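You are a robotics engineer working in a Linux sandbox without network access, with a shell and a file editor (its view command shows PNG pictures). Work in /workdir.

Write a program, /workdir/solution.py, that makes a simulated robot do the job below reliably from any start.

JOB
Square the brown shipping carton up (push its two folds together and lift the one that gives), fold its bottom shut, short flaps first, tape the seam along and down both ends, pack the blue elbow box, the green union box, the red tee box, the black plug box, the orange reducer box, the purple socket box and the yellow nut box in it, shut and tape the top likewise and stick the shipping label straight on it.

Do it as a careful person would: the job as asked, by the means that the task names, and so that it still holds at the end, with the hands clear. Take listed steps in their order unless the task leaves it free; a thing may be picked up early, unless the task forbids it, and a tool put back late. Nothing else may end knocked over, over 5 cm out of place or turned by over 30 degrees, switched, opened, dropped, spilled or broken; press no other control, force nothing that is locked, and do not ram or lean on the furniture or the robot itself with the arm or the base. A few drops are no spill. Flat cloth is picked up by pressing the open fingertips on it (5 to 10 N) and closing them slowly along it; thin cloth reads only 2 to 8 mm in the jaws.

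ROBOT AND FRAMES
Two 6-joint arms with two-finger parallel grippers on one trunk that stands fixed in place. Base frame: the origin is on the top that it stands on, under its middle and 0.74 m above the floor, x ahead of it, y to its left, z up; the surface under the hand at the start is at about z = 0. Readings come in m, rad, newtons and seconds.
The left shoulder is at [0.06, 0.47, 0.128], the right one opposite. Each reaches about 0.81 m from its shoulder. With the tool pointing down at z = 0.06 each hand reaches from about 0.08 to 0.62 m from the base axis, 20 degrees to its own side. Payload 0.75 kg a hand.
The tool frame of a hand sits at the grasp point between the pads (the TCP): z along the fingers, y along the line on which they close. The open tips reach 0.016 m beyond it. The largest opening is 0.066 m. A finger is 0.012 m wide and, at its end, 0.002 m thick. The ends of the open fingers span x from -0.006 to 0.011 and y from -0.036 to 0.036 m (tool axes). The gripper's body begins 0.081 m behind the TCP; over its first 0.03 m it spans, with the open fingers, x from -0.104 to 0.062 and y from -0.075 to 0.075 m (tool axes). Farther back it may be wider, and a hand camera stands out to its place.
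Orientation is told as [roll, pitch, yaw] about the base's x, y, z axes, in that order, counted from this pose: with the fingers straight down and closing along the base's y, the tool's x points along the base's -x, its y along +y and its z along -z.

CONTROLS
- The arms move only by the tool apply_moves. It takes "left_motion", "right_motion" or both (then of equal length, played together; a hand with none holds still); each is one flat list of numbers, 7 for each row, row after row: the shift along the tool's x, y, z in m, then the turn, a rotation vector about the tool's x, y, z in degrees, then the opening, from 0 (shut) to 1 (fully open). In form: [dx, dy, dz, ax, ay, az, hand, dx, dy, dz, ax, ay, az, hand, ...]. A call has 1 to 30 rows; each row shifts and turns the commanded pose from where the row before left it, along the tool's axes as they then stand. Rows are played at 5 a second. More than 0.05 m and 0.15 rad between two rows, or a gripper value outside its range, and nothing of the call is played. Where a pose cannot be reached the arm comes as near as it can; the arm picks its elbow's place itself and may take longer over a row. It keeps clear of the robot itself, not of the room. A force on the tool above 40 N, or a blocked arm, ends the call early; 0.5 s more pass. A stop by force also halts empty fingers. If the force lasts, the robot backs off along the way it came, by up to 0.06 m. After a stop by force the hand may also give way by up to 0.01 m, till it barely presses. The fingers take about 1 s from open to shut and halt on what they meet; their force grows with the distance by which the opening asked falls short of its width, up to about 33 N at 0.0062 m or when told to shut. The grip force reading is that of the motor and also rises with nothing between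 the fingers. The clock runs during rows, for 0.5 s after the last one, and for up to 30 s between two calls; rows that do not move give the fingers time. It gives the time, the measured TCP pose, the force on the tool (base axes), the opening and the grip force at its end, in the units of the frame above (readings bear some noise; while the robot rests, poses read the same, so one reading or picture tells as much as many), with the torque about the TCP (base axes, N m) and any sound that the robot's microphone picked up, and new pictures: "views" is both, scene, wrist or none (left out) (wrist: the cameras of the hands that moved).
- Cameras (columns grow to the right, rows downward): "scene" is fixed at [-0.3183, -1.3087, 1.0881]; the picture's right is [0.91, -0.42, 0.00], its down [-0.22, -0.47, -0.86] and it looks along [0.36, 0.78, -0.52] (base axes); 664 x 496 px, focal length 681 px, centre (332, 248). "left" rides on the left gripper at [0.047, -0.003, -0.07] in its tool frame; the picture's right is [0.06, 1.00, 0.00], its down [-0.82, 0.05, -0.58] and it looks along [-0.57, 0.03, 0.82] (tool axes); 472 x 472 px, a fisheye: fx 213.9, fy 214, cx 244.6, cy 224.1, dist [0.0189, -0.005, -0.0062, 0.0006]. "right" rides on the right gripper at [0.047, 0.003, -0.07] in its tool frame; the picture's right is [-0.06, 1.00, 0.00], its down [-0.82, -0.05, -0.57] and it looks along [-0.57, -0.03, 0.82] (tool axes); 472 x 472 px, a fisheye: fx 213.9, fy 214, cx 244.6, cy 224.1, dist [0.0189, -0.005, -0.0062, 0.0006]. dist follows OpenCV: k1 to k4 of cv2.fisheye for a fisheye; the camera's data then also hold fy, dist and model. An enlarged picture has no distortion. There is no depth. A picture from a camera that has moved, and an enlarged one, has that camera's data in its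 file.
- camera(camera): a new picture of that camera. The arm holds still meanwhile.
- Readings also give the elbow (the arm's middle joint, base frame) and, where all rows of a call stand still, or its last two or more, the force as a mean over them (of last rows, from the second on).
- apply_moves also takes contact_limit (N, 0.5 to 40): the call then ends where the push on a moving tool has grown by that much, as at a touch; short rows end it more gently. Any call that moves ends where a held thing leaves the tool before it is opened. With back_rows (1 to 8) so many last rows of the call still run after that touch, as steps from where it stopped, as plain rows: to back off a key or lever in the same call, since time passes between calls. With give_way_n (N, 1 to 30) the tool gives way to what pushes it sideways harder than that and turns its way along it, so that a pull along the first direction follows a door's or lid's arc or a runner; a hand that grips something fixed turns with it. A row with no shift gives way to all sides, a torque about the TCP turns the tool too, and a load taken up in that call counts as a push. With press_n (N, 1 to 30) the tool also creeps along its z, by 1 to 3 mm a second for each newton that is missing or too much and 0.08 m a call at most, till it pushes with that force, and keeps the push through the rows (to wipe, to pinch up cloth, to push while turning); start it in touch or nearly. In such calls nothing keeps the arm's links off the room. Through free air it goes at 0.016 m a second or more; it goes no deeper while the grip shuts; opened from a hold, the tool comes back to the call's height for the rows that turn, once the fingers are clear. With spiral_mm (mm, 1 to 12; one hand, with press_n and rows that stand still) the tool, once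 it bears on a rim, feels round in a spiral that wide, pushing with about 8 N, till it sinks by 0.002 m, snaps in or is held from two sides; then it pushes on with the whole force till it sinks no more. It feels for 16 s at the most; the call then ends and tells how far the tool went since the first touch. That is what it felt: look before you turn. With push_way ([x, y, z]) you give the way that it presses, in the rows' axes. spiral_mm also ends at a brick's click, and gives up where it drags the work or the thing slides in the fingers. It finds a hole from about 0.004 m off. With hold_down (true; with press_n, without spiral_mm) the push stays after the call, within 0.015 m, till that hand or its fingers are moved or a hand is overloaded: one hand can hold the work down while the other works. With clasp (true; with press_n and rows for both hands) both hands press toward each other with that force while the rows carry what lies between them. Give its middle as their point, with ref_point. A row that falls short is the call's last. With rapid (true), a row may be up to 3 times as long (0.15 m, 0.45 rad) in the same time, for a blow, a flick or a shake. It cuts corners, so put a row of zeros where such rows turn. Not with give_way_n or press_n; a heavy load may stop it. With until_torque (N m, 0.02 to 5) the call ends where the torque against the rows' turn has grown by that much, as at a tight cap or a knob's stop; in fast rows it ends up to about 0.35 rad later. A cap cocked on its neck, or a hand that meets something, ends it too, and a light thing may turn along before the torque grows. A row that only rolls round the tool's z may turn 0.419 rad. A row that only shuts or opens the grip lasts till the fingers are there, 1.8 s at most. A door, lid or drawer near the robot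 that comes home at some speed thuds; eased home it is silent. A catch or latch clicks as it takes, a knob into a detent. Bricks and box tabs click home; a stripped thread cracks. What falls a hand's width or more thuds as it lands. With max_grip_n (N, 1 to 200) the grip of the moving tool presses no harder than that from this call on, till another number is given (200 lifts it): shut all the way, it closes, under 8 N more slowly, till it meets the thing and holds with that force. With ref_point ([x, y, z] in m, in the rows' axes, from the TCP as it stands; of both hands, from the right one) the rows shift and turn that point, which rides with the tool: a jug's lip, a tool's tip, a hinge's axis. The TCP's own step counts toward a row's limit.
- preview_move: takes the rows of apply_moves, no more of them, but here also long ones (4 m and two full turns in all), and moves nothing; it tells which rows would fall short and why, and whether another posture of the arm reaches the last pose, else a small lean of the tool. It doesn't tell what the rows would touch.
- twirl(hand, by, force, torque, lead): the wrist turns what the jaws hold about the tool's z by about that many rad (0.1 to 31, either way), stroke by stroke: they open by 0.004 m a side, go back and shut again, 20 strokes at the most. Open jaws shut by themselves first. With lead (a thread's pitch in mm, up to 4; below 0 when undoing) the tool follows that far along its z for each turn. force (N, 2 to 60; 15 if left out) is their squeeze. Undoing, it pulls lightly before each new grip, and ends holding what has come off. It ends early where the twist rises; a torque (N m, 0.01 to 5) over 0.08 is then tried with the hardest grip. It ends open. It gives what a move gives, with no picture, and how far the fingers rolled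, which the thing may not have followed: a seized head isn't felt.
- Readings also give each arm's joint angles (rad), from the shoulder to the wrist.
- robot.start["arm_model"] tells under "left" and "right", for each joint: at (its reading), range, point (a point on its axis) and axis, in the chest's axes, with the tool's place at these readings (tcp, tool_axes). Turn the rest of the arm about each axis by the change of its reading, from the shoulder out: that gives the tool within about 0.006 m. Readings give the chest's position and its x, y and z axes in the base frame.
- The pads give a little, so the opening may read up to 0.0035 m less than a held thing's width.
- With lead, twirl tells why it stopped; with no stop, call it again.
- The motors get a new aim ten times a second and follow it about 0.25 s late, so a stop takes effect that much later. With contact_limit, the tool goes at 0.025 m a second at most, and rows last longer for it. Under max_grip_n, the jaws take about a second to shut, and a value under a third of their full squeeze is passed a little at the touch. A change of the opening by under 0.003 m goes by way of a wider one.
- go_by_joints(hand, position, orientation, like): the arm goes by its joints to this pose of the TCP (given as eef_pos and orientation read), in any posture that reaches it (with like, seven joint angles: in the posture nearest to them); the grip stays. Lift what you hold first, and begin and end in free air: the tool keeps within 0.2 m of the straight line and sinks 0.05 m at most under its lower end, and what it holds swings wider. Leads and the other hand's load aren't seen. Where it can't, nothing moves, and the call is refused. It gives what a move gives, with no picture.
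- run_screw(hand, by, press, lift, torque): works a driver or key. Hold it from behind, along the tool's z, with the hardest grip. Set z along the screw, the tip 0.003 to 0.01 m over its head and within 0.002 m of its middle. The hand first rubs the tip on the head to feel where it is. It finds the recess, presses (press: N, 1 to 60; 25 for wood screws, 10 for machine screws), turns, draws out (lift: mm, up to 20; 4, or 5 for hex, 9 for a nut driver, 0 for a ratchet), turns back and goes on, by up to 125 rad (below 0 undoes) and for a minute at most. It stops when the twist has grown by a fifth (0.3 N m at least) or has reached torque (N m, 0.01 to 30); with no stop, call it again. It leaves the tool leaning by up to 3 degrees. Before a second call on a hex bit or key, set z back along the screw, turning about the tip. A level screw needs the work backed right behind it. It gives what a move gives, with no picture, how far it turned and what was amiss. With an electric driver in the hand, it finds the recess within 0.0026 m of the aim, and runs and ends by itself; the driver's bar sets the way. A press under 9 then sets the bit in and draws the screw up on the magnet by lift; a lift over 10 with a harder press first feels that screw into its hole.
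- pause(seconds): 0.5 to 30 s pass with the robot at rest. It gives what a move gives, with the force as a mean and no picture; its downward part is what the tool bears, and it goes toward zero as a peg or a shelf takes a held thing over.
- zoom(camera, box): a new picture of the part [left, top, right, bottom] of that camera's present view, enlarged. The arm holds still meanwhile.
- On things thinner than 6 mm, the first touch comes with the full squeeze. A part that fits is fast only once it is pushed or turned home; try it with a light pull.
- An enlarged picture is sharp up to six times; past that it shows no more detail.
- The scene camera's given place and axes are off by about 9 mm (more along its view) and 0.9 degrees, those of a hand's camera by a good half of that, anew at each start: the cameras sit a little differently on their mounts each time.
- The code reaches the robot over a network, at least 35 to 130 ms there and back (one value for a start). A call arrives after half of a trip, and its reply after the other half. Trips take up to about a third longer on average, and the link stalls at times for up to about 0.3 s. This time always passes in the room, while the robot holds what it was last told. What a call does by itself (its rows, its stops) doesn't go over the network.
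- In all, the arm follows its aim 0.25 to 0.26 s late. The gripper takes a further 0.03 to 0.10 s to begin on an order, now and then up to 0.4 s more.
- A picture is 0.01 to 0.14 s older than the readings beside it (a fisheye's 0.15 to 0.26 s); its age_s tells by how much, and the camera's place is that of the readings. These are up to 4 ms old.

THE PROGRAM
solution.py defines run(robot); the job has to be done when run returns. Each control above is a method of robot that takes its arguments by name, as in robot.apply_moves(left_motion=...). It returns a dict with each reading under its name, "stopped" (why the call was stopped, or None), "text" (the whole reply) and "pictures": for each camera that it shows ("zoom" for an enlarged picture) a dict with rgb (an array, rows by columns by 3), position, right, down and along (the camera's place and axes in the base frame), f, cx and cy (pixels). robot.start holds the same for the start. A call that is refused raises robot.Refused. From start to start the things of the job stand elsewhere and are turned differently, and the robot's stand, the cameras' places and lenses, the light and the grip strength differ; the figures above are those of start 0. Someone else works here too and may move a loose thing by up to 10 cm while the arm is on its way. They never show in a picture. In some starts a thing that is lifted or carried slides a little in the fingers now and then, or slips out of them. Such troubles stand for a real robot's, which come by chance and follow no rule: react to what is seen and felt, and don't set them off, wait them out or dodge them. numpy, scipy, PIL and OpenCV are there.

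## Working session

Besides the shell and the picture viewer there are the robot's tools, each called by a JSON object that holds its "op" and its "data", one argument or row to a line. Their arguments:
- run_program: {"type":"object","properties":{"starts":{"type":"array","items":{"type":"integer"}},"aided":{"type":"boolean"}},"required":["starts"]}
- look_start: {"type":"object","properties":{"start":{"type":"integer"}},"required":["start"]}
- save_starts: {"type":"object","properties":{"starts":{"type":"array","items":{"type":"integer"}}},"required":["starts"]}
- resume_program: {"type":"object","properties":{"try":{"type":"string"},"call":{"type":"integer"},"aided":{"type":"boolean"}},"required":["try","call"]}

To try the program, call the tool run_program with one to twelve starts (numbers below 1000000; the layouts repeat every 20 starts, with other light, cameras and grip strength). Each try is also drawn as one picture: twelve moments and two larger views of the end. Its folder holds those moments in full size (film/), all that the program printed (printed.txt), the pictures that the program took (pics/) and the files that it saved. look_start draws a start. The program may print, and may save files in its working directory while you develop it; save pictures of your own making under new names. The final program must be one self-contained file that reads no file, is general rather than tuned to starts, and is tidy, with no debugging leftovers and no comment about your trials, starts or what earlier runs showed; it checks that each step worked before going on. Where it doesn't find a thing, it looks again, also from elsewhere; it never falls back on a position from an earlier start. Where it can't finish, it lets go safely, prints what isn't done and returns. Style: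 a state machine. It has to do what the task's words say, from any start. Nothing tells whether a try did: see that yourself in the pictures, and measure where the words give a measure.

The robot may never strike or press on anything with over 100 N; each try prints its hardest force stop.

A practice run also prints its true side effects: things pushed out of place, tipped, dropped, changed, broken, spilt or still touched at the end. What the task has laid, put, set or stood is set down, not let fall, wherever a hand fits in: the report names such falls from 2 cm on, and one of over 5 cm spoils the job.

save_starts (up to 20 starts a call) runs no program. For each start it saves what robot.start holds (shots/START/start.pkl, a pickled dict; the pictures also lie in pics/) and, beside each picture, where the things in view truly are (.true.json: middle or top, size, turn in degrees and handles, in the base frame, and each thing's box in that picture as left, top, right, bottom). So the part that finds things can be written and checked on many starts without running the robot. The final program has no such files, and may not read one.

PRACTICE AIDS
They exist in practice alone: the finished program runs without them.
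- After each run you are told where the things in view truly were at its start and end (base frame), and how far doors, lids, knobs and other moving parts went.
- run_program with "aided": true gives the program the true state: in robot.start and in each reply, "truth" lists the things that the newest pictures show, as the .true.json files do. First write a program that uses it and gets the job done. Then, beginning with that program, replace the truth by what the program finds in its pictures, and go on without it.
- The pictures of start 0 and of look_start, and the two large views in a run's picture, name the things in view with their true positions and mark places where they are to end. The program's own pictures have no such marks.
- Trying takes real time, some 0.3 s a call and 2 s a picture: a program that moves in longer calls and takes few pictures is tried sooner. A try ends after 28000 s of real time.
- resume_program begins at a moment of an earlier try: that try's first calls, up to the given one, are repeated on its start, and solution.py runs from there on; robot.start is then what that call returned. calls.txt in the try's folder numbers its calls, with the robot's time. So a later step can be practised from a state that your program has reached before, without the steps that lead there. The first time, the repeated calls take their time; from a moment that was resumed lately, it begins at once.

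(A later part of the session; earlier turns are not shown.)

```bash
cd /workdir; cat src/f_arms.py src/h_handwork.py
```

```text
# ---------------------------------------------------------------- moving the arms

Pose = collections.namedtuple("Pose", "p R opening", defaults=(None, None, None))
TIP_AT = np.array([0.003, 0, TIP])
GUN_FLATNESS = 0.48  # carried flatter than this, the gun twists out of true by its own weight


def tip_pose(point, R, opening=None):
    """The pose that brings the middle of the fingertips to a point."""
    return Pose(point - R @ TIP_AT, R, opening)


def between(a, b, t):
    return Pose(a.p + t * (b.p - a.p), a.R @ rot(t * rotvec(a.R.T @ b.R)), b.opening)


def steps_between(a, b, step, angle):
    return max(1, int(np.ceil(max(norm(b.p - a.p) / step, norm(rotvec(a.R.T @ b.R)) / angle) - 1e-6)))


def joint_leg(a, b, step):
    """Postures from a to b; where the wrist straightens, it alone moves, since its roll is not defined there."""
    corners = [a, b]
    if a[4] * b[4] < 0:
        straight, bend = a + (b - a) * a[4] / (a[4] - b[4]), np.eye(6)[4] * np.sign(a[4])
        corners = [a, straight + min(0.2, abs(a[4])) * bend, straight - min(0.2, abs(b[4])) * bend, b]
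    parts = [np.linspace(u, v, int(np.abs((v - u) * [2, 2, 1.7, 0.9, 1, 0.7]).max() / step) + 2)[1:]
             for u, v in zip(corners, corners[1:])]
    return np.vstack(parts)


class Room:
    """What one arm has to keep clear of."""

    def __init__(self, arms, hand, ignore=(), touch=(), other=True):
        """Things, or (thing, part) pairs, can be ignored; those to touch concern all but the fingers and their load."""
        belief, self.hand = arms.belief, hand
        self.opening = max(arms.opening[hand], arms.width(hand))
        self.carried, self.base = arms.carried(hand), belief.base(hand)
        solids, self.touched = ARM_BASE[hand] + ARM_BASE[OTHER[hand]] + POLE + arms.keep_out, []
        for name in belief.things():
            if name not in belief.holder and name not in ignore:
                own = [solid for i, solid in enumerate(belief.solids([name])) if (name, i) not in ignore]
                self.touched += range(len(solids), len(solids) + len(own)) if name in touch else []
                solids = solids + own
        self.halves = np.array([solid.half for solid, _, _ in solids])
        self.axes = np.hstack([R for _, R, _ in solids])
        self.origins = np.concatenate([p @ R for _, R, p in solids])
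        self.walls, self.guard, self.has_gun = arms.walls, arms.guard, belief.held_by(hand) == "gun"
        self.other = arms.balls(OTHER[hand])[None] if other else None

    def balls(self, q, opening=None):
        balls = arm_balls(self.hand, q, self.opening if opening is None else opening, self.carried)
        balls[..., :3] = balls[..., :3] @ self.base[0].T + self.base[1]
        return balls

    def guard_gaps(self, balls):
        """The robot will not bring a hand into a cylinder round its own shoulder."""
        balls = balls[:, UPPER_BALLS:LOAD.start]
        away = balls[..., :3] - SHOULDER[self.hand]
        outside = np.stack([np.linalg.norm(away[..., :2], axis=2) - self.guard, away[..., 2]], axis=2)
        return (distance_outside(outside) - balls[..., 3]).min(axis=1)

    def gaps(self, q, opening=None, on_bench=False):
        """The least free space round the arm in each of an array of true postures."""
        balls = self.balls(q, opening)
        centres, radii = balls[..., :3], balls[..., 3]
        outside = np.abs(centres @ self.axes - self.origins).reshape(*radii.shape, -1, 3) - self.halves
        gaps = distance_outside(outside) - radii[..., None]
        gaps[:, :UPPER_BALLS, :len(ARM_BASE[self.hand])] = 1
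        gaps[:, :, :2 * len(ARM_BASE[self.hand]) + len(POLE)] -= 0.008
        gaps[:, FINGERS, self.touched] = gaps[:, LOAD, self.touched] = 1
        above = centres[..., 2] - radii
        if on_bench:
            above[:, FINGERS] = above[:, LOAD] = 1
        least = [gaps.min(axis=(1, 2)), above.min(axis=1),
                 ((self.walls - centres[..., :2]).min(axis=2) - radii).min(axis=1),
                 ball_gaps(balls[:, :ARM_BALLS - 2], balls[:, ARM_BALLS:]), self.guard_gaps(balls)]
        if self.has_gun and not on_bench:
            flatness = np.abs(unit(centres[:, -1] - centres[:, -2])[:, 2])
            least.append(0.022 + 0.15 * (GUN_FLATNESS - flatness))
        if self.other is not None:
            least.append(ball_gaps(balls, self.other))
        return np.min(least, axis=0)

    def route(self, start, goal, rng):
        """Corners of a clear path in joint space (a two-sided random tree, then shortened), or None."""
        end_gaps = self.gaps(np.array([start, goal]))

        def clear(a, b):
            q = joint_leg(a, b, 0.07)
            needed = np.minimum.reduce([np.full(len(q), 0.022)] + [
                gap - 0.002 + 0.03 * np.abs(q - end).max(axis=1) for end, gap in zip((start, goal), end_gaps)])
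            return all((self.gaps(q[k::3]) >= needed[k::3]).all() for k in range(min(3, len(q))))

        def branch(tree, k):
            return (branch(tree, tree[k][1]) if k else []) + [tree[k][0]]

        def nearest(tree, q):
            return int(np.argmin([np.abs(node - q).sum() for node, _ in tree]))

        if clear(start, goal):
            return [start, goal]
        trees = [[(start, 0)], [(goal, 0)]]
        for k in range(700):
            tree, far = trees[k % 2], trees[1 - k % 2]
            aim = start + (goal - start) * rng.random() + rng.normal(size=6) * [0.5, 0.4, 0.4, 0.7, 0.7, 0.9] * (0.6 + k / 250)
            parent = nearest(tree, aim)
            stride = aim - tree[parent][0]
            q = tree[parent][0] + stride * min(1, rng.choice([0.25, 0.6, 1.5]) / np.abs(stride).max())
            if joint_margin(q) < 0.08 or q[2] < 0.35 or abs(q[4]) < 0.2 or not clear(tree[parent][0], q):
                continue
            tree.append((q, parent))
            joint = nearest(far, q)
            if clear(q, far[joint][0]):
                path = branch(tree, len(tree) - 1) + branch(far, joint)[::-1]
                return self.shorten(path[::-1] if k % 2 else path, clear)
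        return None

    @staticmethod
    def shorten(path, clear):
        short, i = [path[0]], 0
        while i < len(path) - 1:
            i = next(j for j in range(len(path) - 1, i, -1) if j == i + 1 or clear(path[i], path[j]))
            short.append(path[i])
        for _ in range(2):
            for i in range(1, len(short) - 1):
                q = (2 * short[i] + short[i - 1] + short[i + 1]) / 4
                if abs(q[4]) > 0.2 and clear(short[i - 1], q) and clear(q, short[i + 1]):
                    short[i] = q
        return short


Choice = collections.namedtuple("Choice", "score start postures openings option")


class Arms:
    """Moves the true hands: the reading errors and the joints' lag are allowed for."""

    def __init__(self, robot, belief):
        self.robot, self.belief, self.reply = robot, belief, robot.start
        self.rng = np.random.default_rng(0)
        self.walls, self.guard, self.keep_out = np.array([0.665, 0.585]), 0.115, []
        self.opening = {h: min(FULL_OPENING, self.reply[h + "_width"]) for h in HANDS}
        self.command, self.aim, self.way, self.adrift = {}, {}, {}, set()
        self.heard, self.held_width, self.shunned = "", {}, []
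        self.take(self.reply)
        for h in HANDS:
            self.start_from_reading(h)

    def take(self, reply):
        self.reply = {k: v for k, v in reply.items() if k != "pictures"}
        self.heard += reply.get("text") or ""
        for h in HANDS:
            joints = read_joints(reply, h)
            exact = inverse(h, *read_pose(reply, h), joints)
            self.belief.note_posture(h, joints if exact is None or np.abs(exact - joints).max() > 0.02 else exact)
            self.belief.set(h + " fingers", [max(0, reply[h + "_width"])], [0.0003])

    def settle(self, hand, picture):
        """A hand camera's picture tells where the arm has come to rest."""
        R = frame(picture["along"], np.array(picture["down"], float)) @ CAMERA_AXES[hand].T
        q = inverse(hand, np.array(picture["position"]) - R @ CAMERA_AT[hand], R, self.belief.read[hand])
        if q is not None and np.abs(q - self.belief.read[hand]).max() < 0.2:
            self.belief.note_posture(hand, q)

    def start_from_reading(self, hand):
        self.command[hand] = read_pose(self.reply, hand)
        self.aim[hand], self.way[hand] = self.belief.read[hand].copy(), np.zeros(6)
        self.adrift.add(hand)

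    def width(self, hand):
        return self.reply[hand + "_width"]

    def posture(self, hand):
        """The true posture that an arm aims at."""
        return self.aim[hand] + self.belief.joint_error(hand, self.aim[hand])

    def pose_of(self, hand, q):
        p, R = forward(hand, q)
        base_R, base_p = self.belief.base(hand)
        return Pose(base_R @ p + base_p, base_R @ R, self.opening[hand])

    def pose(self, hand):
        return self.pose_of(hand, self.posture(hand))

    def held_back(self, hand):
        """Where the TCP is less where it aims: a few millimetres in free air, more against something."""
        return forward(hand, self.belief.read[hand])[0] - forward(hand, self.aim[hand])[0]

    def postures_for(self, hand, pose):
        base_R, base_p = self.belief.base(hand)
        return postures(hand, (pose.p - base_p) @ base_R, base_R.T @ pose.R)

    def solve(self, hand, pose, near):
        q = min(self.postures_for(hand, pose), key=lambda q: np.abs(q - near).sum(), default=None)
        return None if q is None or np.abs(q - near).max() > 1.6 else q

    def carried(self, hand):
        """Balls round what a hand holds, in its tool frame."""
        balls = []
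        for name, holder in self.belief.holder.items():
            if holder == hand and name in CARRIED_BALLS:
                state, own = self.belief[name], CARRIED_BALLS[name]
                balls.append(np.column_stack([state[:3] + own[:, :3] @ attitude(state).T, own[:, 3]]))
        return balls

    def balls(self, hand):
        balls = arm_balls(hand, self.belief.true_joints(hand), self.width(hand), self.carried(hand))[0]
        base_R, base_p = self.belief.base(hand)
        balls[:, :3] = balls[:, :3] @ base_R.T + base_p
        return balls

    def limit_margin(self, hand, q):
        """Room to the joints' limits, to a stretched elbow and, with the gun, to what the shoulder can lift."""
        q = np.atleast_2d(q) - self.belief[hand][OFFSET]
        margins = [joint_margin(q).min(), q[:, 2].min() - 0.3]
        if self.belief.held_by(hand) == "gun":
            margins.append(0.2 * (SHOULDER_TORQUE - gravity_torques(hand, q, MASS["gun"])[:, 1].max()))
        return min(margins)

    def rate(self, hand, options, room, count, least=0.001):
        """So many of the best usable ways to play one of the options (cost, poses, ...), the best first."""
        hopes, choices, here = [], [], self.posture(hand)
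        for option in options:
            cost, poses = option[:2]
            for path in self.postures_for(hand, Pose(np.array([pose.p for pose in poses]), np.array([pose.R for pose in poses]))):
                margin = min(self.limit_margin(hand, path), np.abs(path[:, 4]).min() - 0.06)
                if margin > 0.03 and np.abs(np.diff(path, axis=0)).max(initial=0) < 1.6:
                    failed = sum(ramp(np.abs(path - q).max(axis=1).min(), 0.6, 0.15) for h, q in self.shunned if h == hand)
                    hopes.append((min(margin / 0.2, 1), cost + 0.01 * np.abs(path[0] - here).sum() + 0.2 * failed, path, option))
        for ease, cost, path, option in sorted(hopes, key=lambda hope: hope[1] - hope[0]):
            if len(choices) >= count and choices[count - 1].score >= ease - cost:
                break
            openings = np.array([pose.opening or 0.0 for pose in option[1]])
            if self.belief.held_by(hand):
                openings = np.maximum(openings, self.width(hand))
            gap = room.gaps(path, openings, on_bench=True).min()
            if gap > least:
                choices.append(Choice(min(ease, gap / 0.02) - cost, path[0], path, openings, option))
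                choices.sort(key=lambda choice: -choice.score)
        return choices[:count]

    def choose(self, options, ignore=(), touch=(), other=True):
        """The best choice for each hand that has options; two hands' poses are paired off and must stay apart."""
        def rank(pair):
            scores = [choice.score for choice, _ in pair]
            return min(scores) + 0.3 * max(scores)

        alone, choices, solid = len(options) == 1, {}, slice(LOAD.start if "label" in self.belief.holder else None)
        for h in sorted(options, reverse=True):
            room = Room(self, h, ignore, touch, other=other and alone)
            choices[h] = [(choice, room.balls(choice.postures, choice.openings)[:, solid])
                          for choice in self.rate(h, options[h], room, 1 if alone else 10)]
            if not choices[h]:
                raise NoWay(f"the {h} arm has no way to do this")
            if alone:
                return {h: choices[h][0][0]}
        best = -np.inf, None
        for pair in sorted(itertools.product(*(choices[h] for h in HANDS)), key=rank, reverse=True):
            gap = ball_gaps(*(balls for _, balls in pair)).min() if rank(pair) + 0.6 > best[0] else 0
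            if gap > 0:
                best = max(best, (rank(pair) + 0.6 * min(1, gap / 0.015), pair), key=lambda scored: scored[0])
        if best[1] is None:
            raise NoWay("the arms have no way to do this together")
        return {h: choice for h, (choice, _) in zip(HANDS, best[1])}

    def play(self, plans, **options):
        """Run rows of (true posture, opening) for one or both hands. Tells whether they ran to their end."""
        count = max(len(plan) for plan in plans.values())
        rows, ways = [], {h: self.way[h] for h in plans}
        last = {h: (Pose(*self.command[h]), self.aim[h]) for h in plans}
        for k in range(count):
            row = {}
            for h, plan in plans.items():
                q, opening = plan[min(k, len(plan) - 1)]
                aim = q - self.belief.joint_error(h, q - self.belief[h][OFFSET])
                ways[h] = np.clip(ways[h] + (aim - last[h][1]) / 0.002, -1, 1)
                lag = joint_lag(gravity_torques(h, aim, self.belief.load[h]), ways[h])
                row[h] = Pose(*forward(h, aim - lag), opening), aim, ways[h]
            parts = max(steps_between(last[h][0], row[h][0], 0.047, 0.145) for h in plans)
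            rows += [{h: (between(last[h][0], row[h][0], i / parts), *row[h][1:]) for h in plans}
                     for i in range(1, parts + 1)]
            last = row
        for first in range(0, len(rows), 30):
            motions = {h + "_motion": [] for h in plans}
            for row in rows[first:first + 30]:
                for h, (pose, self.aim[h], self.way[h]) in row.items():
                    p, R = self.command[h]
< truncated lines 290-333 >
...]))
        return done

    def shun_postures(self):
        """What has just failed is better tried from other postures."""
        self.shunned += [(h, self.posture(h)) for h in HANDS]

    def learn_from_jam(self, hand):
        """A hand that falls short next to its own shoulder has to stay farther from it."""
        room = Room(self, hand)
        gap = room.guard_gaps(room.balls(self.posture(hand)))[0]
        if gap < 0.015:
            self.guard += max(gap, 0) + 0.004

    def grip(self, **openings):
        self.play({h: [(self.posture(h), opening)] * 2 for h, opening in openings.items()})

    def pause(self, seconds):
        self.take(self.robot.pause(seconds=seconds))

    def regain(self, hand):
        """After a stop the robot's own aim is not known exactly; this sets it anew."""
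        q = self.aim[hand]
        p, R = forward(hand, q - joint_lag(gravity_torques(hand, q, self.belief.load[hand]), np.zeros(6)))
        state = as_state(p, R @ FINGERS_DOWN)
        like = np.insert(q * ([-1, 1, 1, -1, 1, -1] if hand == "left" else 1), 2, 0)
        try:
            self.take(self.robot.go_by_joints(hand=hand, position=p.tolist(), orientation=state[[4, 5, 3]].tolist(),
                                              like=like.tolist()))
        except self.robot.Refused:
            return
        self.command[hand] = p, R
        self.adrift.discard(hand)
        if self.reply["stopped"]:
            self.start_from_reading(hand)

    def rows_along(self, hand, path, pace):
        dense = np.vstack([path[:1]] + [joint_leg(a, b, 0.02) for a, b in zip(path, path[1:])])
        elbow, _, tcp, frames = links(hand, dense)
        turned = np.linalg.norm(np.diff(frames[5], axis=0), axis=(1, 2)) / np.sqrt(2)
        effort = np.max([np.linalg.norm(np.diff(tcp, axis=0), axis=1) / 0.04, turned / 0.135,
                         np.abs(np.diff(dense, axis=0)).max(axis=1) / 0.19], axis=0) / pace
        clock = np.r_[0, np.cumsum(effort)]
        count = int(clock[-1]) + 2
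        speed = np.minimum(1, np.minimum(np.arange(count), np.arange(count)[::-1]) * 0.6 + 0.5)
        times = np.cumsum(speed) / speed.sum() * clock[-1]
        return np.column_stack([np.interp(times, clock, column) for column in dense.T])

    def travel(self, pace=1.0, ignore=(), **goals):
        """Bring one or both arms to true postures by planned paths that touch nothing."""
        for attempt in range(3):
            for h in goals:
                if h in self.adrift and Room(self, h, ignore).gaps(self.posture(h))[0] > 0.012:
                    self.regain(h)
            if all(self.run_plan(plan) for plan in self.plan(goals, pace, ignore)):
                short = [h for h in goals if norm(self.held_back(h)) > 0.012 + 0.03 * self.belief.load[h]]
                if not short:
                    return
                for h in short:
                    self.start_from_reading(h)
        raise Trouble("an arm did not arrive")

    def run_plan(self, plan):
        """Play rows of postures. Arms that meet something go back a little the way they came."""
        plan = {h: np.vstack([self.posture(h), rows]) for h, rows in plan.items()}
        done = self.play({h: [(q, self.opening[h]) for q in rows[1:]] for h, rows in plan.items()})
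        stopped = self.reply["stopped"]
        if stopped:
            reached = {h: np.abs(rows - self.posture(h)).sum(axis=1).argmin() for h, rows in plan.items()}
            self.play({h: [(q, self.opening[h]) for q in plan[h][:max(k, 1)][::-1][:4]] for h, k in reached.items()})
            if "upper arm" in stopped:
                self.walls[1] -= 0.01
            raise Trouble("an arm met something on its way")
        return done

    def plan(self, goals, pace, ignore):
        """Rows for the arms in turn, or for both at once where they stay well apart."""
        for order in itertools.permutations(goals):
            plans, rooms = {}, {}
            for h in order:
                rooms[h] = Room(self, h, ignore)
                if plans:
                    rooms[h].other = rooms[OTHER[h]].balls(goals[OTHER[h]])
                path = rooms[h].route(self.posture(h), goals[h], self.rng)
                if path is None:
                    break
                plans[h] = self.rows_along(h, np.array(path), pace)
            else:
                if len(plans) == 2:
                    k = np.arange(max(len(rows) for rows in plans.values()))
                    gaps = ball_gaps(*(rooms[h].balls(plans[h][np.minimum(k, len(plans[h]) - 1)]) for h in HANDS))
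                    if gaps.min() >= min(0.04, gaps[0], gaps[-1]):
                        return [plans]
                return [{h: plans[h]} for h in order]
        raise NoPath("no clear path")


# ---------------------------------------------------------------- what all the skills share

BENCH_MIDDLE = np.array([0.3, 0.0, 0.0])


def vantage(target, azimuth, pitch, distance, roll=0.0, opening=FULL_OPENING):
    """The pose from which a hand's camera sees a point just clear of the fingers."""
    sight = heading(azimuth, pitch)
    R = rot(sight * roll * DEG) @ frame(sight, heading(azimuth + 90)) @ turn(1, 15 * DEG)
    return Pose(target - distance * sight - R @ CAMERA_AT["left"], R, opening)


def rolled(R, flip):
    return R @ HALF_ROLL if flip else R


class Script:
    """Named stages of poses for one or both hands."""

    def __init__(self, arms, stages, variants):
        self.arms, self.stages, self.variants = arms, stages, variants

    def run(self, *names, step=0.012, slack=None, must=True):
        """Play stages; slack is how far a hand may be held back at the end of each before it counts as jammed."""
        for name in names:
            paths = {h: stages[name] for h, stages in self.stages.items() if stages.get(name)}
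            self.arms.follow(step=step, must=must, **paths)
            for h in paths:
                if slack and norm(self.arms.held_back(h)) > slack:
                    self.arms.learn_from_jam(h)
                    raise Trouble(f"the {h} hand jammed at '{name}'")

    def press(self, name, limit):
        """Play a stage of both hands, its end in short steps, until one is held back that far. Tells whether none was."""
        paths = {h: stages[name] for h, stages in self.stages.items()}
        steps = [{h: path[:-2] for h, path in paths.items()}]
        steps += [{h: [between(path[k - 1], path[k], share)] for h, path in paths.items()} for k in (-2, -1) for share in (0.5, 1)]
        for step in steps:
            self.arms.follow(step=0.01, **step)
            if max(norm(self.arms.held_back(h)) for h in paths) > limit + 0.005 * (step is steps[-1]):
                return False
        return True


class Handwork:
    def __init__(self, robot):
        self.robot, self.belief = robot, Belief()
        self.arms = Arms(robot, self.belief)
        self.eyes = Eyes(robot, self.arms)

    def open_to(self, openings):
        changed = {h: opening for h, opening in openings.items()
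                   if abs(opening - self.arms.opening[h]) > 0.001 and not self.belief.held_by(h)}
        if changed:
            self.arms.grip(**changed)

    def go(self, choices):
        """Travel to the first poses of the choices. An idle arm that is in the way steps aside."""
        self.open_to({h: choice.option[1][0].opening for h, choice in choices.items()})
        pace = 0.6 if "gun" in self.belief.holder or "label" in self.belief.holder else 1.0
        goals = {h: choice.start for h, choice in choices.items()}
        for h, choice in choices.items():
            if OTHER[h] not in choices:
                room = Room(self.arms, h)
                if ball_gaps(room.balls(choice.postures, choice.openings), room.other).min() < 0.05:
                    self.rest(OTHER[h])
        try:
            self.arms.travel(pace, **goals)
        except NoPath:
            self.rest(*HANDS)
            self.arms.travel(pace, **goals)

    def rest(self, *hands):
        """Bring hands out of the way, each over its own side of the bench."""
        for h in hands:
            spots = [(0.01 * k, [Pose(np.array([x, y * SIDE[h], z]), turn(1, -lean * DEG) @ FINGERS_DOWN, self.arms.opening[h])])
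                     for k, (z, x, y, lean) in enumerate(itertools.product((0.24, 0.3), (0.36, 0.3), (0.42, 0.36), (20, 45)))]
            choice = self.arms.choose({h: spots}, other=False)[h]
            self.arms.travel(0.6 if self.belief.held_by(h) else 1.0, **{h: choice.start})

    def face(self, target, hands, attempt=0, distance=0.3, pitch=45):
        """Turn hand cameras on a point, from another side at each attempt."""
        options = {}
        for h in hands:
            bearing = azimuth_of(target - SHOULDER[h]) + (0, 30, -30, 55)[attempt % 4] * SIDE[h]
            options[h] = [(abs(aside) / 200 + abs(steeper) / 150 + abs(share - 1),
                           [vantage(target, bearing + aside, min(88, pitch + steeper), share * distance)])
                          for aside in (0, -25, 25, -55, 55) for steeper in (0, 15, -15, 35) for share in (1, 0.8, 1.2)]
        self.go(self.arms.choose(options, other=False))

    def glance(self, name, hands, guesses=()):
        """Look at a thing from where the hands are, and with the scene camera."""
        radius = 0.24 if name in ("carton", "gun") else 0.14
        views = [self.eyes.look(h) for h in hands] + [self.eyes.close_up(self.belief.pose(name)[0], radius)]
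        return self.eyes.study(views, guesses=guesses)

    def inspect(self, name, hands=HANDS, guesses=(), pitch=45):
        """Step back and look a thing over; if it does not show, look from elsewhere."""
        for attempt in range(4):
            target = self.belief.pose(name)[0]
            self.face(target + 0.3 * target[2] * Z, hands, attempt, pitch=pitch)
            match = self.glance(name, hands, guesses)
            if match.confirms(name):
                return match
            self.eyes.tumbled.add(name)
            if name != "carton" and attempt and self.search(name):
                return self.glance(name, hands)
        raise Trouble(f"the {name} is not to be seen")

    def search(self, name):
        """Look the whole bench over for a thing."""
        spots = [np.array([x, y, 0.0]) for y in (0.38, 0.15, -0.2, -0.42) for x in (0.08, 0.25, 0.48)]
        usual = self.belief.pose(name)[0] if name in self.belief else np.array([0.3, 0.35 if name in BOXES else -0.3, 0])
        if self.seen(name, "scene"):
            return True
        for spot in sorted(spots, key=lambda spot: norm(spot - usual)):
            hand = "left" if spot[1] > 0 else "right"
            hand = OTHER[hand] if self.belief.held_by(hand) else hand
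            try:
                self.face(spot, [hand], pitch=60)
            except Trouble:
                continue
            if self.seen(name, hand):
                return True
        return False

    def seen(self, name, camera):
        views = [self.eyes.look(camera)]
        return self.eyes.seek(name, views) and self.eyes.study(views).confirms(name)

    def options(self, maker, variants):
        """Options for Arms.choose from a maker of stages; the two hands' stages are padded to equal length."""
        if not all(variants.values()):
            raise NoWay("there is no way to choose from")
        made = {h: [(cost, maker(h, *variant), variant) for cost, *variant in variants[h]] for h in variants}
        samples = [made[h][0][1] for h in made]
        lengths = {name: max(len(stages.get(name, ())) for stages in samples) for name in max(samples, key=len)}

        def flatten(stages):
            poses = []
            for name, length in lengths.items():
                poses += stages.get(name, [])
                poses += poses[-1:] * (length - len(stages.get(name, ())))
            return poses

        return {h: [(cost, flatten(stages), variant) for cost, stages, variant in made[h]] for h in made}

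    def score(self, maker, variants, ignore=(), touch=()):
        """How well the best of the variants suits the arms; -1 if none does."""
        try:
            return min(choice.score for choice in self.arms.choose(self.options(maker, variants), ignore, touch, False).values())
        except Trouble:
            return -1

    def easiest(self, maker, alternatives, ignore=(), touch=()):
        return max(alternatives, key=lambda variants: self.score(maker, variants, ignore, touch))

    def script(self, maker, variants):
        return Script(self.arms, {h: maker(h, *variant) for h, variant in variants.items()}, variants)

    def prepare(self, name, maker, variants, ignore=(), touch=None):
        """Choose how the hands work on a thing, go to the first poses, and aim anew after a last look.

        The maker gives a hand's stages for a variant; variants lists (cost, *variant) for each hand.
        """
        for _ in range(4):
            choices = self.arms.choose(self.options(maker, variants), ignore, touch or [name], other=False)
            self.go(choices)
            if self.glance(name, list(variants)).doubts(name):
                self.glance(name, list(variants))
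            if name in self.eyes.unsure and name not in self.belief.holder:
                self.inspect(name, list(variants))
                continue
            script = self.script(maker, {h: choice.option[2] for h, choice in choices.items()})
            if all(steps_between(choice.option[1][0], script.stages[h]["hover"][0], 0.02, 8 * DEG) == 1
                   for h, choice in choices.items()):
                return script
        raise Trouble(f"the {name} does not stay in one place")

    def withdraw(self, hand, distance=0.07):
        """Draw a hand back from whatever it is at, by the first way that the arm can go."""
        pose = self.arms.pose(hand)
        back = -pose.R[:, 2]
        ways = [Z, back + 0.7 * Z] if self.belief.held_by(hand) else [back + 0.7 * Z, Z, back]
        if self.belief.held_by(hand) == "gun" and self.arms.limit_margin(hand, self.arms.posture(hand)) < 0.06:
            ways.insert(0, Z + unit(SHOULDER[hand] - pose.p) * FLAT)
        for share, way in itertools.product((1, 0.5), ways):
            try:
                return self.arms.follow(must=False, **{hand: [Pose(pose.p + share * distance * unit(way))]})
            except Trouble:
                continue
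        return False

    def bear_down(self, hands, depth, least=0.012):
        """Lower fingertips that are near a surface until their aim lies this deep in it."""
        for _ in range(4):
            lacking = {h: depth - self.arms.held_back(h)[2] for h in hands}
            if max(abs(value) for value in lacking.values()) < 0.0013:
                return
            self.arms.follow(step=0.004, **{h: [Pose(self.arms.pose(h).p - np.clip(value, -least, least) * Z)]
                                            for h, value in lacking.items()})
```

```bash
cd /workdir; sed -n 286,336p src/f_arms.py; cat src/y_job.py
```

```text
            motions = {h + "_motion": [] for h in plans}
            for row in rows[first:first + 30]:
                for h, (pose, self.aim[h], self.way[h]) in row.items():
                    p, R = self.command[h]
                    numbers = np.r_[(pose.p - p) @ R, rotvec(R.T @ pose.R) / DEG, np.clip(pose.opening / FULL_OPENING, 0, 1)]
                    motions[h + "_motion"] += np.round(numbers, 7).tolist()
                    self.command[h], self.opening[h] = pose[:2], pose.opening
            self.take(self.robot.apply_moves(views="none", **motions, **options))
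            astray = [h for h in plans if norm(self.held_back(h)) > 0.06
                      or np.abs(self.belief.read[h] - self.aim[h]).max() > 0.6]
            if self.reply["stopped"] or astray:
                for h in HANDS if self.reply["stopped"] else plans:
                    self.start_from_reading(h)
                self.check_loads()
                return False
        self.check_loads()
        return True

    def hold(self, name, hand, spread):
        self.belief.take_up(name, hand, spread)
        self.held_width[hand] = self.width(hand)

    def check_loads(self):
        for h in HANDS:
            name = self.belief.held_by(h)
            if name and self.width(h) < self.held_width[h] - 0.012:
                raise Slipped(name)

    def follow(self, step=0.02, must=True, **paths):
        """Move on straight lines through true poses; both hands' lists are played stage by stage together."""
        now = {h: self.pose(h) for h in paths}
        near = {h: self.posture(h) for h in paths}
        plans = {h: [] for h in paths}
        for stage in itertools.zip_longest(*paths.values(), fillvalue=Pose()):
            goals = {h: Pose(*(old if new is None else new for old, new in zip(now[h], pose)))
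                     for h, pose in zip(paths, stage)}
            count = max(steps_between(now[h], goals[h], step, 0.04 + 3.5 * step) for h in paths)
            for h in paths:
                for i in range(1, count + 1):
                    pose = between(now[h], goals[h], i / count)
                    near[h] = self.solve(h, pose, near[h])
                    if near[h] is None or joint_margin(near[h] - self.belief[h][OFFSET]) < 0.012:
                        raise Trouble(f"the {h} arm cannot follow the path")
                    plans[h].append((near[h], pose.opening))
            now = goals
        done = self.play(plans)
        if must and not done:
            raise Trouble("a move was stopped: " + str(self.reply["stopped"]))
        return done

    def shun_postures(self):
# ---------------------------------------------------------------- the job

class Job(Labelling):
    """A state machine: each state does one step, checks it, and names the next state."""

    TRIES = 5
    ROUNDS = collections.defaultdict(lambda: 8, fold=24, recover=60)

    def __init__(self, robot):
        super().__init__(robot)
        self.state = self.resumed = "survey"
        self.failures, self.rounds = collections.Counter(), collections.Counter()
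        self.side, self.taped, self.dropped = "bottom", set(), set()
        self.packed, self.goal_place = self.eyes.stowed, WORK_PLACE
        self.gun_home = self.gun_left_at = None
        self.cramped = False
        self.open_steps = ["square the carton", "fold the bottom", "tape the bottom", "pack the boxes",
                           "fold the top", "tape the top", "stick the label on straight and flat"]

    def tick_off(self, step):
        if step in self.open_steps:
            self.open_steps.remove(step)

    def do_survey(self):
        self.survey()
        return "make_room"

    def do_make_room(self):
        self.goal_place = self.choose_place(("fold", "tape"), False)
        self.make_room()
        return "square"

    def do_square(self):
        if self.belief["carton"][SKEW] < SQUARE_ENOUGH * DEG:
            self.square()
        return "stand_up"

    def do_stand_up(self):
        if abs(self.belief["carton"][4]) > 10 * DEG:
            self.suit_lying_carton()
            self.stand_up()
        self.tick_off("square the carton")
        return "fold"

    def do_fold(self):
        if self.folded():
            self.tick_off(f"fold the {self.side}")
            self.suit_carton_to("tape")
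            return "take_gun"
        self.suit_carton_to("fold", "tape")
        self.fold_next()
        return "fold"

    def do_take_gun(self):
        self.pick_gun()
        return "tape"

    def do_tape(self):
        if "gun" not in self.belief.holder:
            return "take_gun"
        self.tape()
        self.taped.add(self.side)
        return "return_gun"

    def do_return_gun(self):
        if "gun" not in self.belief.holder:
            self.pick_gun()
        self.put_gun_back()
        if not self.gun_is_home() and self.rounds[self.task()] < 3:
            return "return_gun"
        return "check_tape" if self.side in self.taped else "fold"

    def do_check_tape(self):
        if self.tape_holds():
            self.tick_off(f"tape the {self.side}")
        elif self.failures[self.task()] < 2:
            self.taped.discard(self.side)
            self.eyes.sealed = False
            raise Trouble("the tape has gaps", then="fold")
        return "turn_over" if self.side == "bottom" else "take_label"

    def do_turn_over(self):
        if not self.upright():
            self.goal_place = self.choose_place(("fold", "tape", "pack"), True, (1, -1))
            self.carry_carton(self.goal_place, (1, -1))
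            return "turn_over"
        self.side, self.eyes.sealed = "top", False
        self.eyes.floors = (0, CARTON_FLOOR, CARTON_FLOOR + BOX_SIZE[2])
        return "splay"

    def do_splay(self):
        self.suit_carton_to("fold", "tape", "pack")
        self.bend_long(-85, SPLAYED, hold=10)
        if self.folds()[0].max() > -30:
            raise Trouble("the long flaps do not stay open")
        self.rest("right")
        return "pack"

    def do_pack(self):
        name = next((name for name in BOXES if name not in self.packed), None)
        if name is None:
            self.tick_off("pack the boxes")
            self.belief.absent.update(BOXES)
            return "fold"
        if not self.in_carton(name):
            self.pack_box(name)
        if self.in_carton(name):
            self.packed.append(name)
        return "pack"

    def do_reopen(self):
        """The left hand has found no way into the carton: see to its flaps and its place anew."""
        if self.belief.held_by("left"):
            self.park_box(self.belief.held_by("left"), self.carton_plots())
        self.expect_flaps(SPLAYED, SPLAYED, 0, doubt=10)
        self.inspect("carton")
        self.suit_carton_to("pack", "fold")
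        return "splay"

    def do_take_label(self):
        self.pick_label()
        return "stick_label"

    def do_stick_label(self):
        if "label" in self.belief.holder:
            self.stick_label()
        return "smooth_label"

    def do_smooth_label(self):
        if "label" in self.eyes.unsure:
            self.inspect("label")
        self.smooth_label()
        askew, lifted = self.label_faults()
        if lifted > 0.005 and self.rounds[self.task()] < 3:
            return "smooth_label"
        if askew < 8 and lifted < 0.008:
            self.tick_off("stick the label on straight and flat")
        return "finish"

    def do_finish(self):
        self.rest(*HANDS)
        return "done"

    def do_recover(self):
        """Get the hands clear after trouble, and doubt what they may have pushed."""
        if "carton" in self.belief:
            self.belief.loosen("carton", carton_noise(0.005, 3))
            self.eyes.unsure.add("carton")
        for h in HANDS:
            if not self.belief.held_by(h) and self.arms.width(h) > self.arms.opening[h] + 0.0015:
                self.arms.grip(**{h: min(FULL_OPENING, self.arms.width(h) + 0.015)})
        for h in HANDS:
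            if Room(self.arms, h).gaps(self.arms.posture(h))[0] < 0.03:
                self.withdraw(h)
        return self.resumed

    def do_give_up(self):
        """Lay down what the hands hold, and take them away."""
        for hand in HANDS:
            with contextlib.suppress(Trouble, self.robot.Refused):
                if self.belief.held_by(hand) == "gun":
                    self.put_gun_back()
                elif self.belief.held_by(hand) in BOXES:
                    self.park_box(self.belief.held_by(hand), self.carton_plots())
            with contextlib.suppress(Trouble, self.robot.Refused):
                if self.belief.held_by(hand):
                    self.lay_down(self.belief.held_by(hand), hand)
        for hand in HANDS:
            with contextlib.suppress(Trouble, self.robot.Refused):
                self.rest(hand)
        return "done"

    def task(self):
        return self.state, self.side, len(self.packed)

    def lose(self, name):
        """A thing has fallen; it may lie anywhere, any way up."""
        self.belief.let_go(name, JUST_FOUND)
        self.belief[name][2] = min(self.belief[name][2], 0.03)
        self.dropped.add(name)
        self.eyes.unsure.add(name)
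        self.eyes.tumbled.add(name)

    def after(self, trouble):
        """The state that follows trouble."""
        print(f"{self.state}: {trouble}")
        if isinstance(trouble, Slipped):
            self.lose(trouble.name)
        if self.state == "recover":
            return self.resumed
        self.cramped = isinstance(trouble, NoWay) and self.state in ("fold", "splay", "tape")
        self.failures[self.task()] += 1
        if not isinstance(trouble, (NoWay, Slipped)):
            self.arms.shun_postures()
        tries = self.TRIES * (2 if self.state == "fold" else 1)
        self.resumed = self.retry_from(trouble) if self.failures[self.task()] < tries else "give_up"
        return "recover"

    def retry_from(self, trouble):
        no_way = isinstance(trouble, NoWay)
        if self.state == "tape" and "gun" in self.belief.holder:
            return "return_gun"
        if self.state == "square" and no_way and self.belief["carton"][SKEW] < STILL_FLAT * DEG:
            return "make_room"
        if self.state == "pack" and no_way and self.belief.held_by("left"):
            return "reopen"
        return getattr(trouble, "then", None) or self.state

    def step(self):
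        self.rounds[self.task()] += 1
        if self.rounds[self.task()] > self.ROUNDS[self.state]:
            self.state = "give_up"
        try:
            if "carton" in self.eyes.unsure and self.state not in ("survey", "recover", "return_gun", "give_up"):
                self.inspect("carton", [h for h in HANDS if not self.belief.held_by(h)], self.eyes.doubts)
            following = getattr(self, "do_" + self.state)()
            if self.state != "recover":
                self.arms.shunned.clear()
            self.state = following
        except (Trouble, self.robot.Refused) as trouble:
            self.state = self.after(trouble)

    def run(self):
        while self.state != "done":
            self.step()
        print("Not done: " + ", ".join(self.open_steps) if self.open_steps else "The carton is packed, sealed and labelled.")


def run(robot):
    Job(robot).run()
```

```bash
cd /workdir; cat src/z_dev.py | head -200; cat dev/lg.sh dev/tl.sh; ls dev tmp | head -100
```

```text
# ================================================================ development hooks (not in the final program)
import json, os, pickle, re, time, traceback, copyreg
from scipy.optimize import least_squares
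np.set_printoptions(precision=3, suppress=True, linewidth=250)
PRE = 'brown shipping carton'


class Spy:
    def __init__(s, robot):
        s.r = robot; s.start = robot.start; s.Refused = robot.Refused; s.truth = {}; s.base = 0; s.t = robot.start.get('time_s', 0); s.n = 0; s.note(robot.start); s.pics = 0
    def note(s, r):
        for t in r.get('truth') or []: s.truth[t['name']] = dict(t, n=s.n)
        s.t = r.get('time_s', s.t)
    def __getattr__(s, k):
        f = getattr(s.r, k)
        def g(**a):
            s.n += 1
            try: r = f(**a)
            except s.Refused as e: say('REFUSED', k, str(e)[:200]); raise
            if k == 'apply_moves' and D.job and type(s.r).__name__ != 'Mock':
                with open('ft.txt', 'a') as ft:
                    for h in HANDS:
                        if h + '_motion' in a: print(s.n, int(h == 'right'), D.job.belief.load[h], *read_joints(r, h), *D.job.arms.way[h].round(2), *r[h + '_contact_force'], *r[h + '_ft_torque'], file=ft)
            s.note(r); s.pics += k in ('camera', 'zoom')
            extra = [l for l in (r.get('text') or '').split('\n') if l and not l.startswith(('left', 'right', 'chest', 'time', 'stops so far', 'hardest press'))] if k not in ('camera', 'zoom') else []
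            if r.get('stopped') or extra: say('   ', k, 'STOP' if r.get('stopped') else '', r.get('stopped') or '', ' / '.join(extra)[:260])
            return r
        return g


class D:
    spy = job = log = None; cfg = {}; looks = 0; start = 0


def say(*a):
    if D.log is None: return
    print('#%d t%.0f' % (D.spy.n, D.spy.t), *a, file=D.log, flush=True)


def mm(v): return (np.asarray(v) * 1000).round().astype(int)


def true_name(n):
    if n in BOXES: return next((k for k in D.spy.truth if k.startswith(n) and k.endswith('box')), None)
    return {'gun': 'red tape gun', 'feeder': 'label feeder', 'label': 'shipping label'}.get(n)


def carton_truth(since):
    T = {n: t for n, t in D.spy.truth.items() if n.startswith(PRE) and t['n'] >= since}; a = None; fl = []
    for n, t in sorted(T.items()):
        if n.endswith('wall'): a = 180 - t['now'] if 'back' in n else t['now']
        if n.endswith('flap') and abs(t['now']) > 1.5: fl.append('%s%s%d' % (n[22], n.split()[4][0].upper(), round(t['now'])))
    c = T.get(PRE); w = {n.split()[3]: np.array(t['centre']) for n, t in T.items() if n.endswith('wall')}
    if c: w['front'] = np.array(c['centre'])
    mid = (w['front'] + w['back']) / 2 if 'front' in w and 'back' in w else (w['left'] + w['right']) / 2 if 'left' in w and 'right' in w else None
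    return 'TRUE %s yaw%s tilt%s a%s %s' % (None if mid is None else mm(mid), c and c['yaw'], c and c['tilt'], a and round(a), ' '.join(fl))


def carton_text(b):
    c = b['carton']; return 'carton %s %s sk%.0f up%s' % (mm(c[:3]), (c[3:6] / DEG).round().astype(int), c[6] / DEG, (c[7:11] / DEG).round().astype(int))


def draw(view, match, path):
    im = np.clip(view.rgb * 205, 0, 255).astype('u1'); k = 0
    for o in getattr(match, 'outlines', []):
        n = len(o.point)
        if o.view is view:
            for u, a, c in zip(view.pixels(o.point), match.matched[k:k + n], match.counted[k:k + n]):
                cv2.circle(im, tuple((u * 16).astype(int)), 17, (0, 255, 0) if a else (255, 0, 0) if c else (255, 0, 255), -1, cv2.LINE_AA, 4)
        k += n
    cv2.putText(im, os.path.basename(path)[:-4], (4, 16), 0, 0.55, (255, 255, 0), 2)
    cv2.imwrite(path, im[..., ::-1], [cv2.IMWRITE_JPEG_QUALITY, 88])


def wrap_method(cls, name, after=None, before=None):
    f = getattr(cls, name)
    def g(self, *a, **k):
        ctx = before(self, *a, **k) if before else None
        r = f(self, *a, **k)
        if after: after(self, r, ctx, *a, **k)
        return r
    setattr(cls, name, g)


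def before_study(e, views, *a, **k):
    D.looks += 1
    if D.cfg.get('save', 1):
        os.makedirs('looks', exist_ok=True)
        pickle.dump((e.belief.__dict__, [(v.camera, v.packed, v.balls, v.white) for v in views], a, k, (e.tumbled, e.unsure, e.doubts, e.stowed, e.floors), D.spy.truth), open('looks/%03d.pkl' % D.spy.n, 'wb'))
    return time.process_time()


def after_study(e, m, t0, views, *a, **k):
    b = e.belief; since = D.spy.n - len(views) + 1; out = []
    for n in b.things():
        s, g = m.tally(n)
        if s >= 8 or g >= 8:
            t = D.spy.truth.get(true_name(n)); err = ''
            if t and t['n'] >= since and n != 'feeder':
                d = b.pose(n)[0] - t['centre']
                if norm(d) > 0.012 or n in b.holder: err = str(mm(d)).replace(' ', ',').replace(',,', ',').replace(',,', ',')
            if err or g < 0.7 * s or n == 'carton': out.append('%s %d/%d%s' % (n[:3] if n in THINGS else n[0] + 'f', g, s, err))
    say('look', ''.join(v.camera[0] for v in views), '%.1fs' % (time.process_time() - t0), ' '.join(out), 'UNSURE %s' % sorted(e.unsure) if e.unsure else '')
    if m.tally('carton')[0] > 40 and D.job.state not in ('survey', 'pack') and len(views) > 1: say('     ', carton_text(b), '|', carton_truth(since))
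    if D.cfg.get('save', 1):
        for v in views: draw(v, m, 'looks/%03d_%s.jpg' % (D.spy.n, v.camera[0]))


def after_view(e, v, ctx, camera, picture):
    v.packed = dict(picture, rgb=cv2.imencode('.png', picture['rgb'], [cv2.IMWRITE_PNG_COMPRESSION, 1])[1])


def roller_text():
    t = D.spy.truth.get('red tape gun'); b = D.job.belief
    if D.job.state != 'tape' or not t or t['n'] < D.spy.n or 'gun' not in b.holder: return ''
    Gexp = b.pose('gun')[1]; h = np.array(t['handles'][0]) - t['centre']
    def res(w):
        G = rot(w) @ Gexp
        return [*((G @ [-0.093, -0.017, 0] - h) / 0.0005), (np.degrees(np.arccos(G[2, 2])) - t['tilt']) / 0.3, (np.abs(G[2]) @ t['size'] - (t['foot_top_z'][1] - t['foot_top_z'][0])) / 0.0005, *(w / 0.3), w @ Gexp[:, 0] / 0.02]
    G = rot(least_squares(res, np.zeros(3)).x) @ Gexp; P = t['centre'] + G @ ROLLER
    w = {n.split()[3]: np.array(x['centre']) for n, x in D.spy.truth.items() if n.endswith('wall') and x['n'] >= D.spy.n}; c = D.spy.truth.get(PRE)
    if c and c['n'] >= D.spy.n: w['front'] = np.array(c['centre'])
    mid = (w['front'] + w['back']) / 2 if 'front' in w and 'back' in w else (w['left'] + w['right']) / 2 if 'left' in w and 'right' in w else b['carton'][:3]
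    R = turn(2, b['carton'][3]); return 'roller%s rot%s' % (mm((P - mid) @ R - 0.0527 * Z), (rotvec(R.T @ G @ GUN_UPRIGHT.T) / DEG).round().astype(int))


def after_follow(a, r, ctx, *args, **k):
    hs = [h for h in HANDS if h in k]
    say('  ', getattr(D, 'stage', ''), roller_text(), ' '.join('%s%s w%.0f' % (h[0], mm(a.held_back(h)), a.width(h) * 1000) for h in hs), carton_truth(D.spy.n) if D.cfg.get('truth') else '')


def script_run(self, *names, _run=Script.run, **k):
    for n in names:
        D.stage = n; _run(self, n, **k); D.stage = ''
        if n in D.cfg.get('snap', ()): snap(n)


def snap(tag, camera='scene', at=None, radius=0.22):
    e = D.job.eyes; v = e.close_up(D.job.belief.pose('carton')[0] + 0.03 * Z if at is None else at, radius, camera); os.makedirs('looks', exist_ok=True)
    draw(v, None, 'looks/%03d_%s.jpg' % (D.spy.n, tag.replace(' ', '_'))); say('      snap', tag, carton_truth(D.spy.n))


def job_step(self, _step=Job.step):
    say('=====', self.state, 'cpu %.0f pics %d real %.0f' % (time.process_time(), D.spy.pics, time.time() - D.t0))
    if self.state in D.cfg.get('stop', ()): self.state = 'done'; return
    _step(self)
    checkpoint(self)


def checkpoint(job):
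    own = lambda o: {k: v for k, v in o.__dict__.items() if k not in ('robot', 'belief', 'arms', 'eyes', 'whole', 'keep_out')}
    whole = {c: (v.packed, v.white) for c, v in job.eyes.whole.items()}
    pickle.dump((D.spy.n, D.spy.t, own(job), own(job.arms), own(job.eyes), job.belief.__dict__, whole), open('ck_%03d_%s.pkl' % (D.spy.n, job.state), 'wb'))


def migrate(job):
    b = job.belief
    if len(b['label']) == 6: del b.slot['label']; b.set('label', np.zeros(9), np.zeros(9)); b.absent.add('label')
    job.open_steps = [s + ' straight and flat' * (s == 'stick the label on') for s in job.open_steps]
    if job.eyes.sealed: b['carton'][7:11] = 89.5 * DEG; job.eyes.doubts = []


def unpack(p): return dict(p, rgb=cv2.imdecode(p['rgb'], 1))


def run(robot):
    m = re.search(r'start(\d+)', os.getcwd()); D.start = int(m.group(1)) if m else getattr(robot, 'number', 0); D.t0 = time.time()
    D.cfg = json.load(open('/workdir/tmp/cfg.json')); D.log = open('log.txt', 'w'); D.spy = spy = Spy(robot)
    if not hasattr(D, 'wrapped'):
        D.wrapped = 1
        if type(robot).__name__ != 'Mock': wrap_method(Eyes, 'study', after_study, before_study); wrap_method(Eyes, 'view', after_view)
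        wrap_method(Eyes, 'seek', lambda e, r, c, n, v: r and say('   found', n, mm(e.belief[n][:3]), (e.belief[n][3:6] / DEG).round()))
        wrap_method(Arms, 'follow', after_follow)
        wrap_method(Labelling, 'label_faults', lambda j, r, *a: say('   label', np.round(r, 4), j.belief['label'], D.spy.truth.get('shipping label')))
        wrap_method(Taping, 'pick_gun', lambda j, *a: say('   grasp', j.arms.reply.get('right_grasp_force')))
        wrap_method(Taping, 'tape_cover', lambda j, r, *a: say('   cover', np.round(r, 2)))
        wrap_method(Handwork, 'go', before=lambda j, ch: say('  go', ' '.join('%s %.2f %s q%s' % (h[0], c.score, str([np.round(x, 2).tolist() if isinstance(x, (float, np.ndarray)) else x for x in c.option[2]]) if len(c.option) > 2 else '', c.start.round(1)) for h, c in ch.items())))
        wrap_method(Job, 'after', before=lambda j, t: say('TROUBLE', ' < '.join('%s:%d' % (f.name, f.lineno) for f in traceback.extract_tb(__import__('sys').exc_info()[2])[::-1] if f.name not in ('g', 'step')), '::', __import__('sys').exc_info()[1]))
        wrap_method(Surveying, 'find_side_wall', lambda j, *a: say('   wall', j.arms.walls))
        wrap_method(Turning, 'choose_place', lambda j, r, c, jobs, up, *a: say('   place', jobs, r, [float(round(j.ease(x, r, up), 2)) for x in jobs], '%.1fs' % (time.process_time() - c)), lambda *a: time.process_time())
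        wrap_method(Squaring, 'flat_place', lambda j, r, c: say('   flat place', place_of(j.belief['carton']), r))
        Script.run = script_run; Job.step = job_step
        exec(open('/workdir/dev/extra.py').read(), globals())
    resumed = robot.start.get('time_s', 1) > 0
    if resumed:
        spy.n, spy.t, j, a, e, b, whole = pickle.load(open('/workdir/tmp/resume_%d.pkl' % D.start, 'rb')); spy.start = a['reply']
    D.job = job = Job(spy)
    if resumed:
        job.__dict__.update(j); job.arms.__dict__.update(a); job.eyes.__dict__.update(e); job.belief.__dict__.update(b); migrate(job); job.failures.clear(); job.rounds = collections.Counter(); job.eyes.__dict__.setdefault('sealed', False); job.eyes.stowed = job.packed
        for c, (p, w) in whole.items():
            v = job.eyes.whole[c] = View(unpack(p), c, job.belief, np.zeros((0, 4)), w); v.packed = p
            if c != 'scene': v.in_tool = CAMERA_AXES[c]
        job.state = D.cfg.get('state', job.state)
    try: job.run()
    except Exception as x: say('CRASH', repr(x)[:200], ' < '.join('%s:%s:%d' % (os.path.basename(f.filename)[:3], f.name, f.lineno) for f in traceback.extract_tb(x.__traceback__)[::-1])); print('CRASH', repr(x)[:200])
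    say('END cpu %.0f pics %d real %.0f' % (time.process_time(), spy.pics, time.time() - D.t0), dict(job.failures))
#!/bin/bash
# lg.sh run_start from to [width] : compact log lines between call numbers
awk -v a=${2:-0} -v b=${3:-99999} '{n=substr($1,2)+0; if(n>=a&&n<=b)print}' /workdir/runs/$1/log.txt | sed -e 's/TRUE None yawNone tiltNone aNone//; s/TRUE None/T/; s/TRUE/T/; s/yawNone tiltNone//; s/aNone//; s/  */ /g; s/\[ /[/g; s/hardest press of base, trunk or arm so far/HP/; s/the readings are from after the stop//g; s/the commanded pose is now the measured one//g' | grep -v "apply_moves stops so far: [0-9]* *$" | cut -c1-${4:-170}
#!/bin/bash
# tl.sh run_start pattern before after : log lines round the first match
n=$(grep -m${5:-1} -n "$2" /workdir/runs/$1/log.txt | tail -1 | cut -d: -f1); sed -n "$((n-$3)),$((n+$4))p" /workdir/runs/$1/log.txt | sed -e 's/TRUE None yawNone tiltNone aNone//; s/TRUE None/T/; s/TRUE/T/; s/yawNone tiltNone//; s/aNone//; s/  */ /g; s/\[ /[/g; s/ tilt90//; s/ [a-z]B[0-9]*//g; s/the readings are from after the stop.*//; s/ < script_run:[0-9]*//; s/:[0-9][0-9]* </ </g; s/the force on the tool passed its limit//' | grep -v "snap \|stops so far" | cut -c1-${W:-150}
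dev:
a1.py
a2.py
a3.py
base.py
cartlib.py
coll.py
dims.py
e1.py
e10.py
e11.py
e12.py
e13.py
e14.py
e15.py
e16.py
e17.py
e18.py
e19.py
e2.py
e20.py
e21.py
e22.py
e23.py
e24.py
e25.py
e26.py
e27.py
e28.py
e29.py
e3.py
e30.py
e4.py
e5.py
e6.py
e7.py
e8.py
e9.py
ed.py
extra.py
gunlib.py
head.py
ident.py
l.sh
lg.sh
lib.py
mo.sh
mock.py
mock2.py
mock_extra.py
mocklib.py
mont.py
pnp.py
tl.sh
top.py
v.sh
xl.sh

tmp:
a.txt
a0.txt
a1.txt
b.txt
bends.py
cfg.json
exp.py
extra_path.py
extra_weak.py
f1.py
f2.py
f3.py
f4.py
f5.py
f6.py
fric.py
fric2.py
fric3.py
ft.pkl
guard.pkl
l.txt
log.txt
m1.png
m1.txt
m2.png
m2.txt
mA.txt
mB.txt
ma.txt
mb.txt
mk_a.txt
mk_b.txt
mock
mockA.txt
mockB.txt
mockC.txt
o1.txt
p1.py
p101.py
p102.py
p103.py
```

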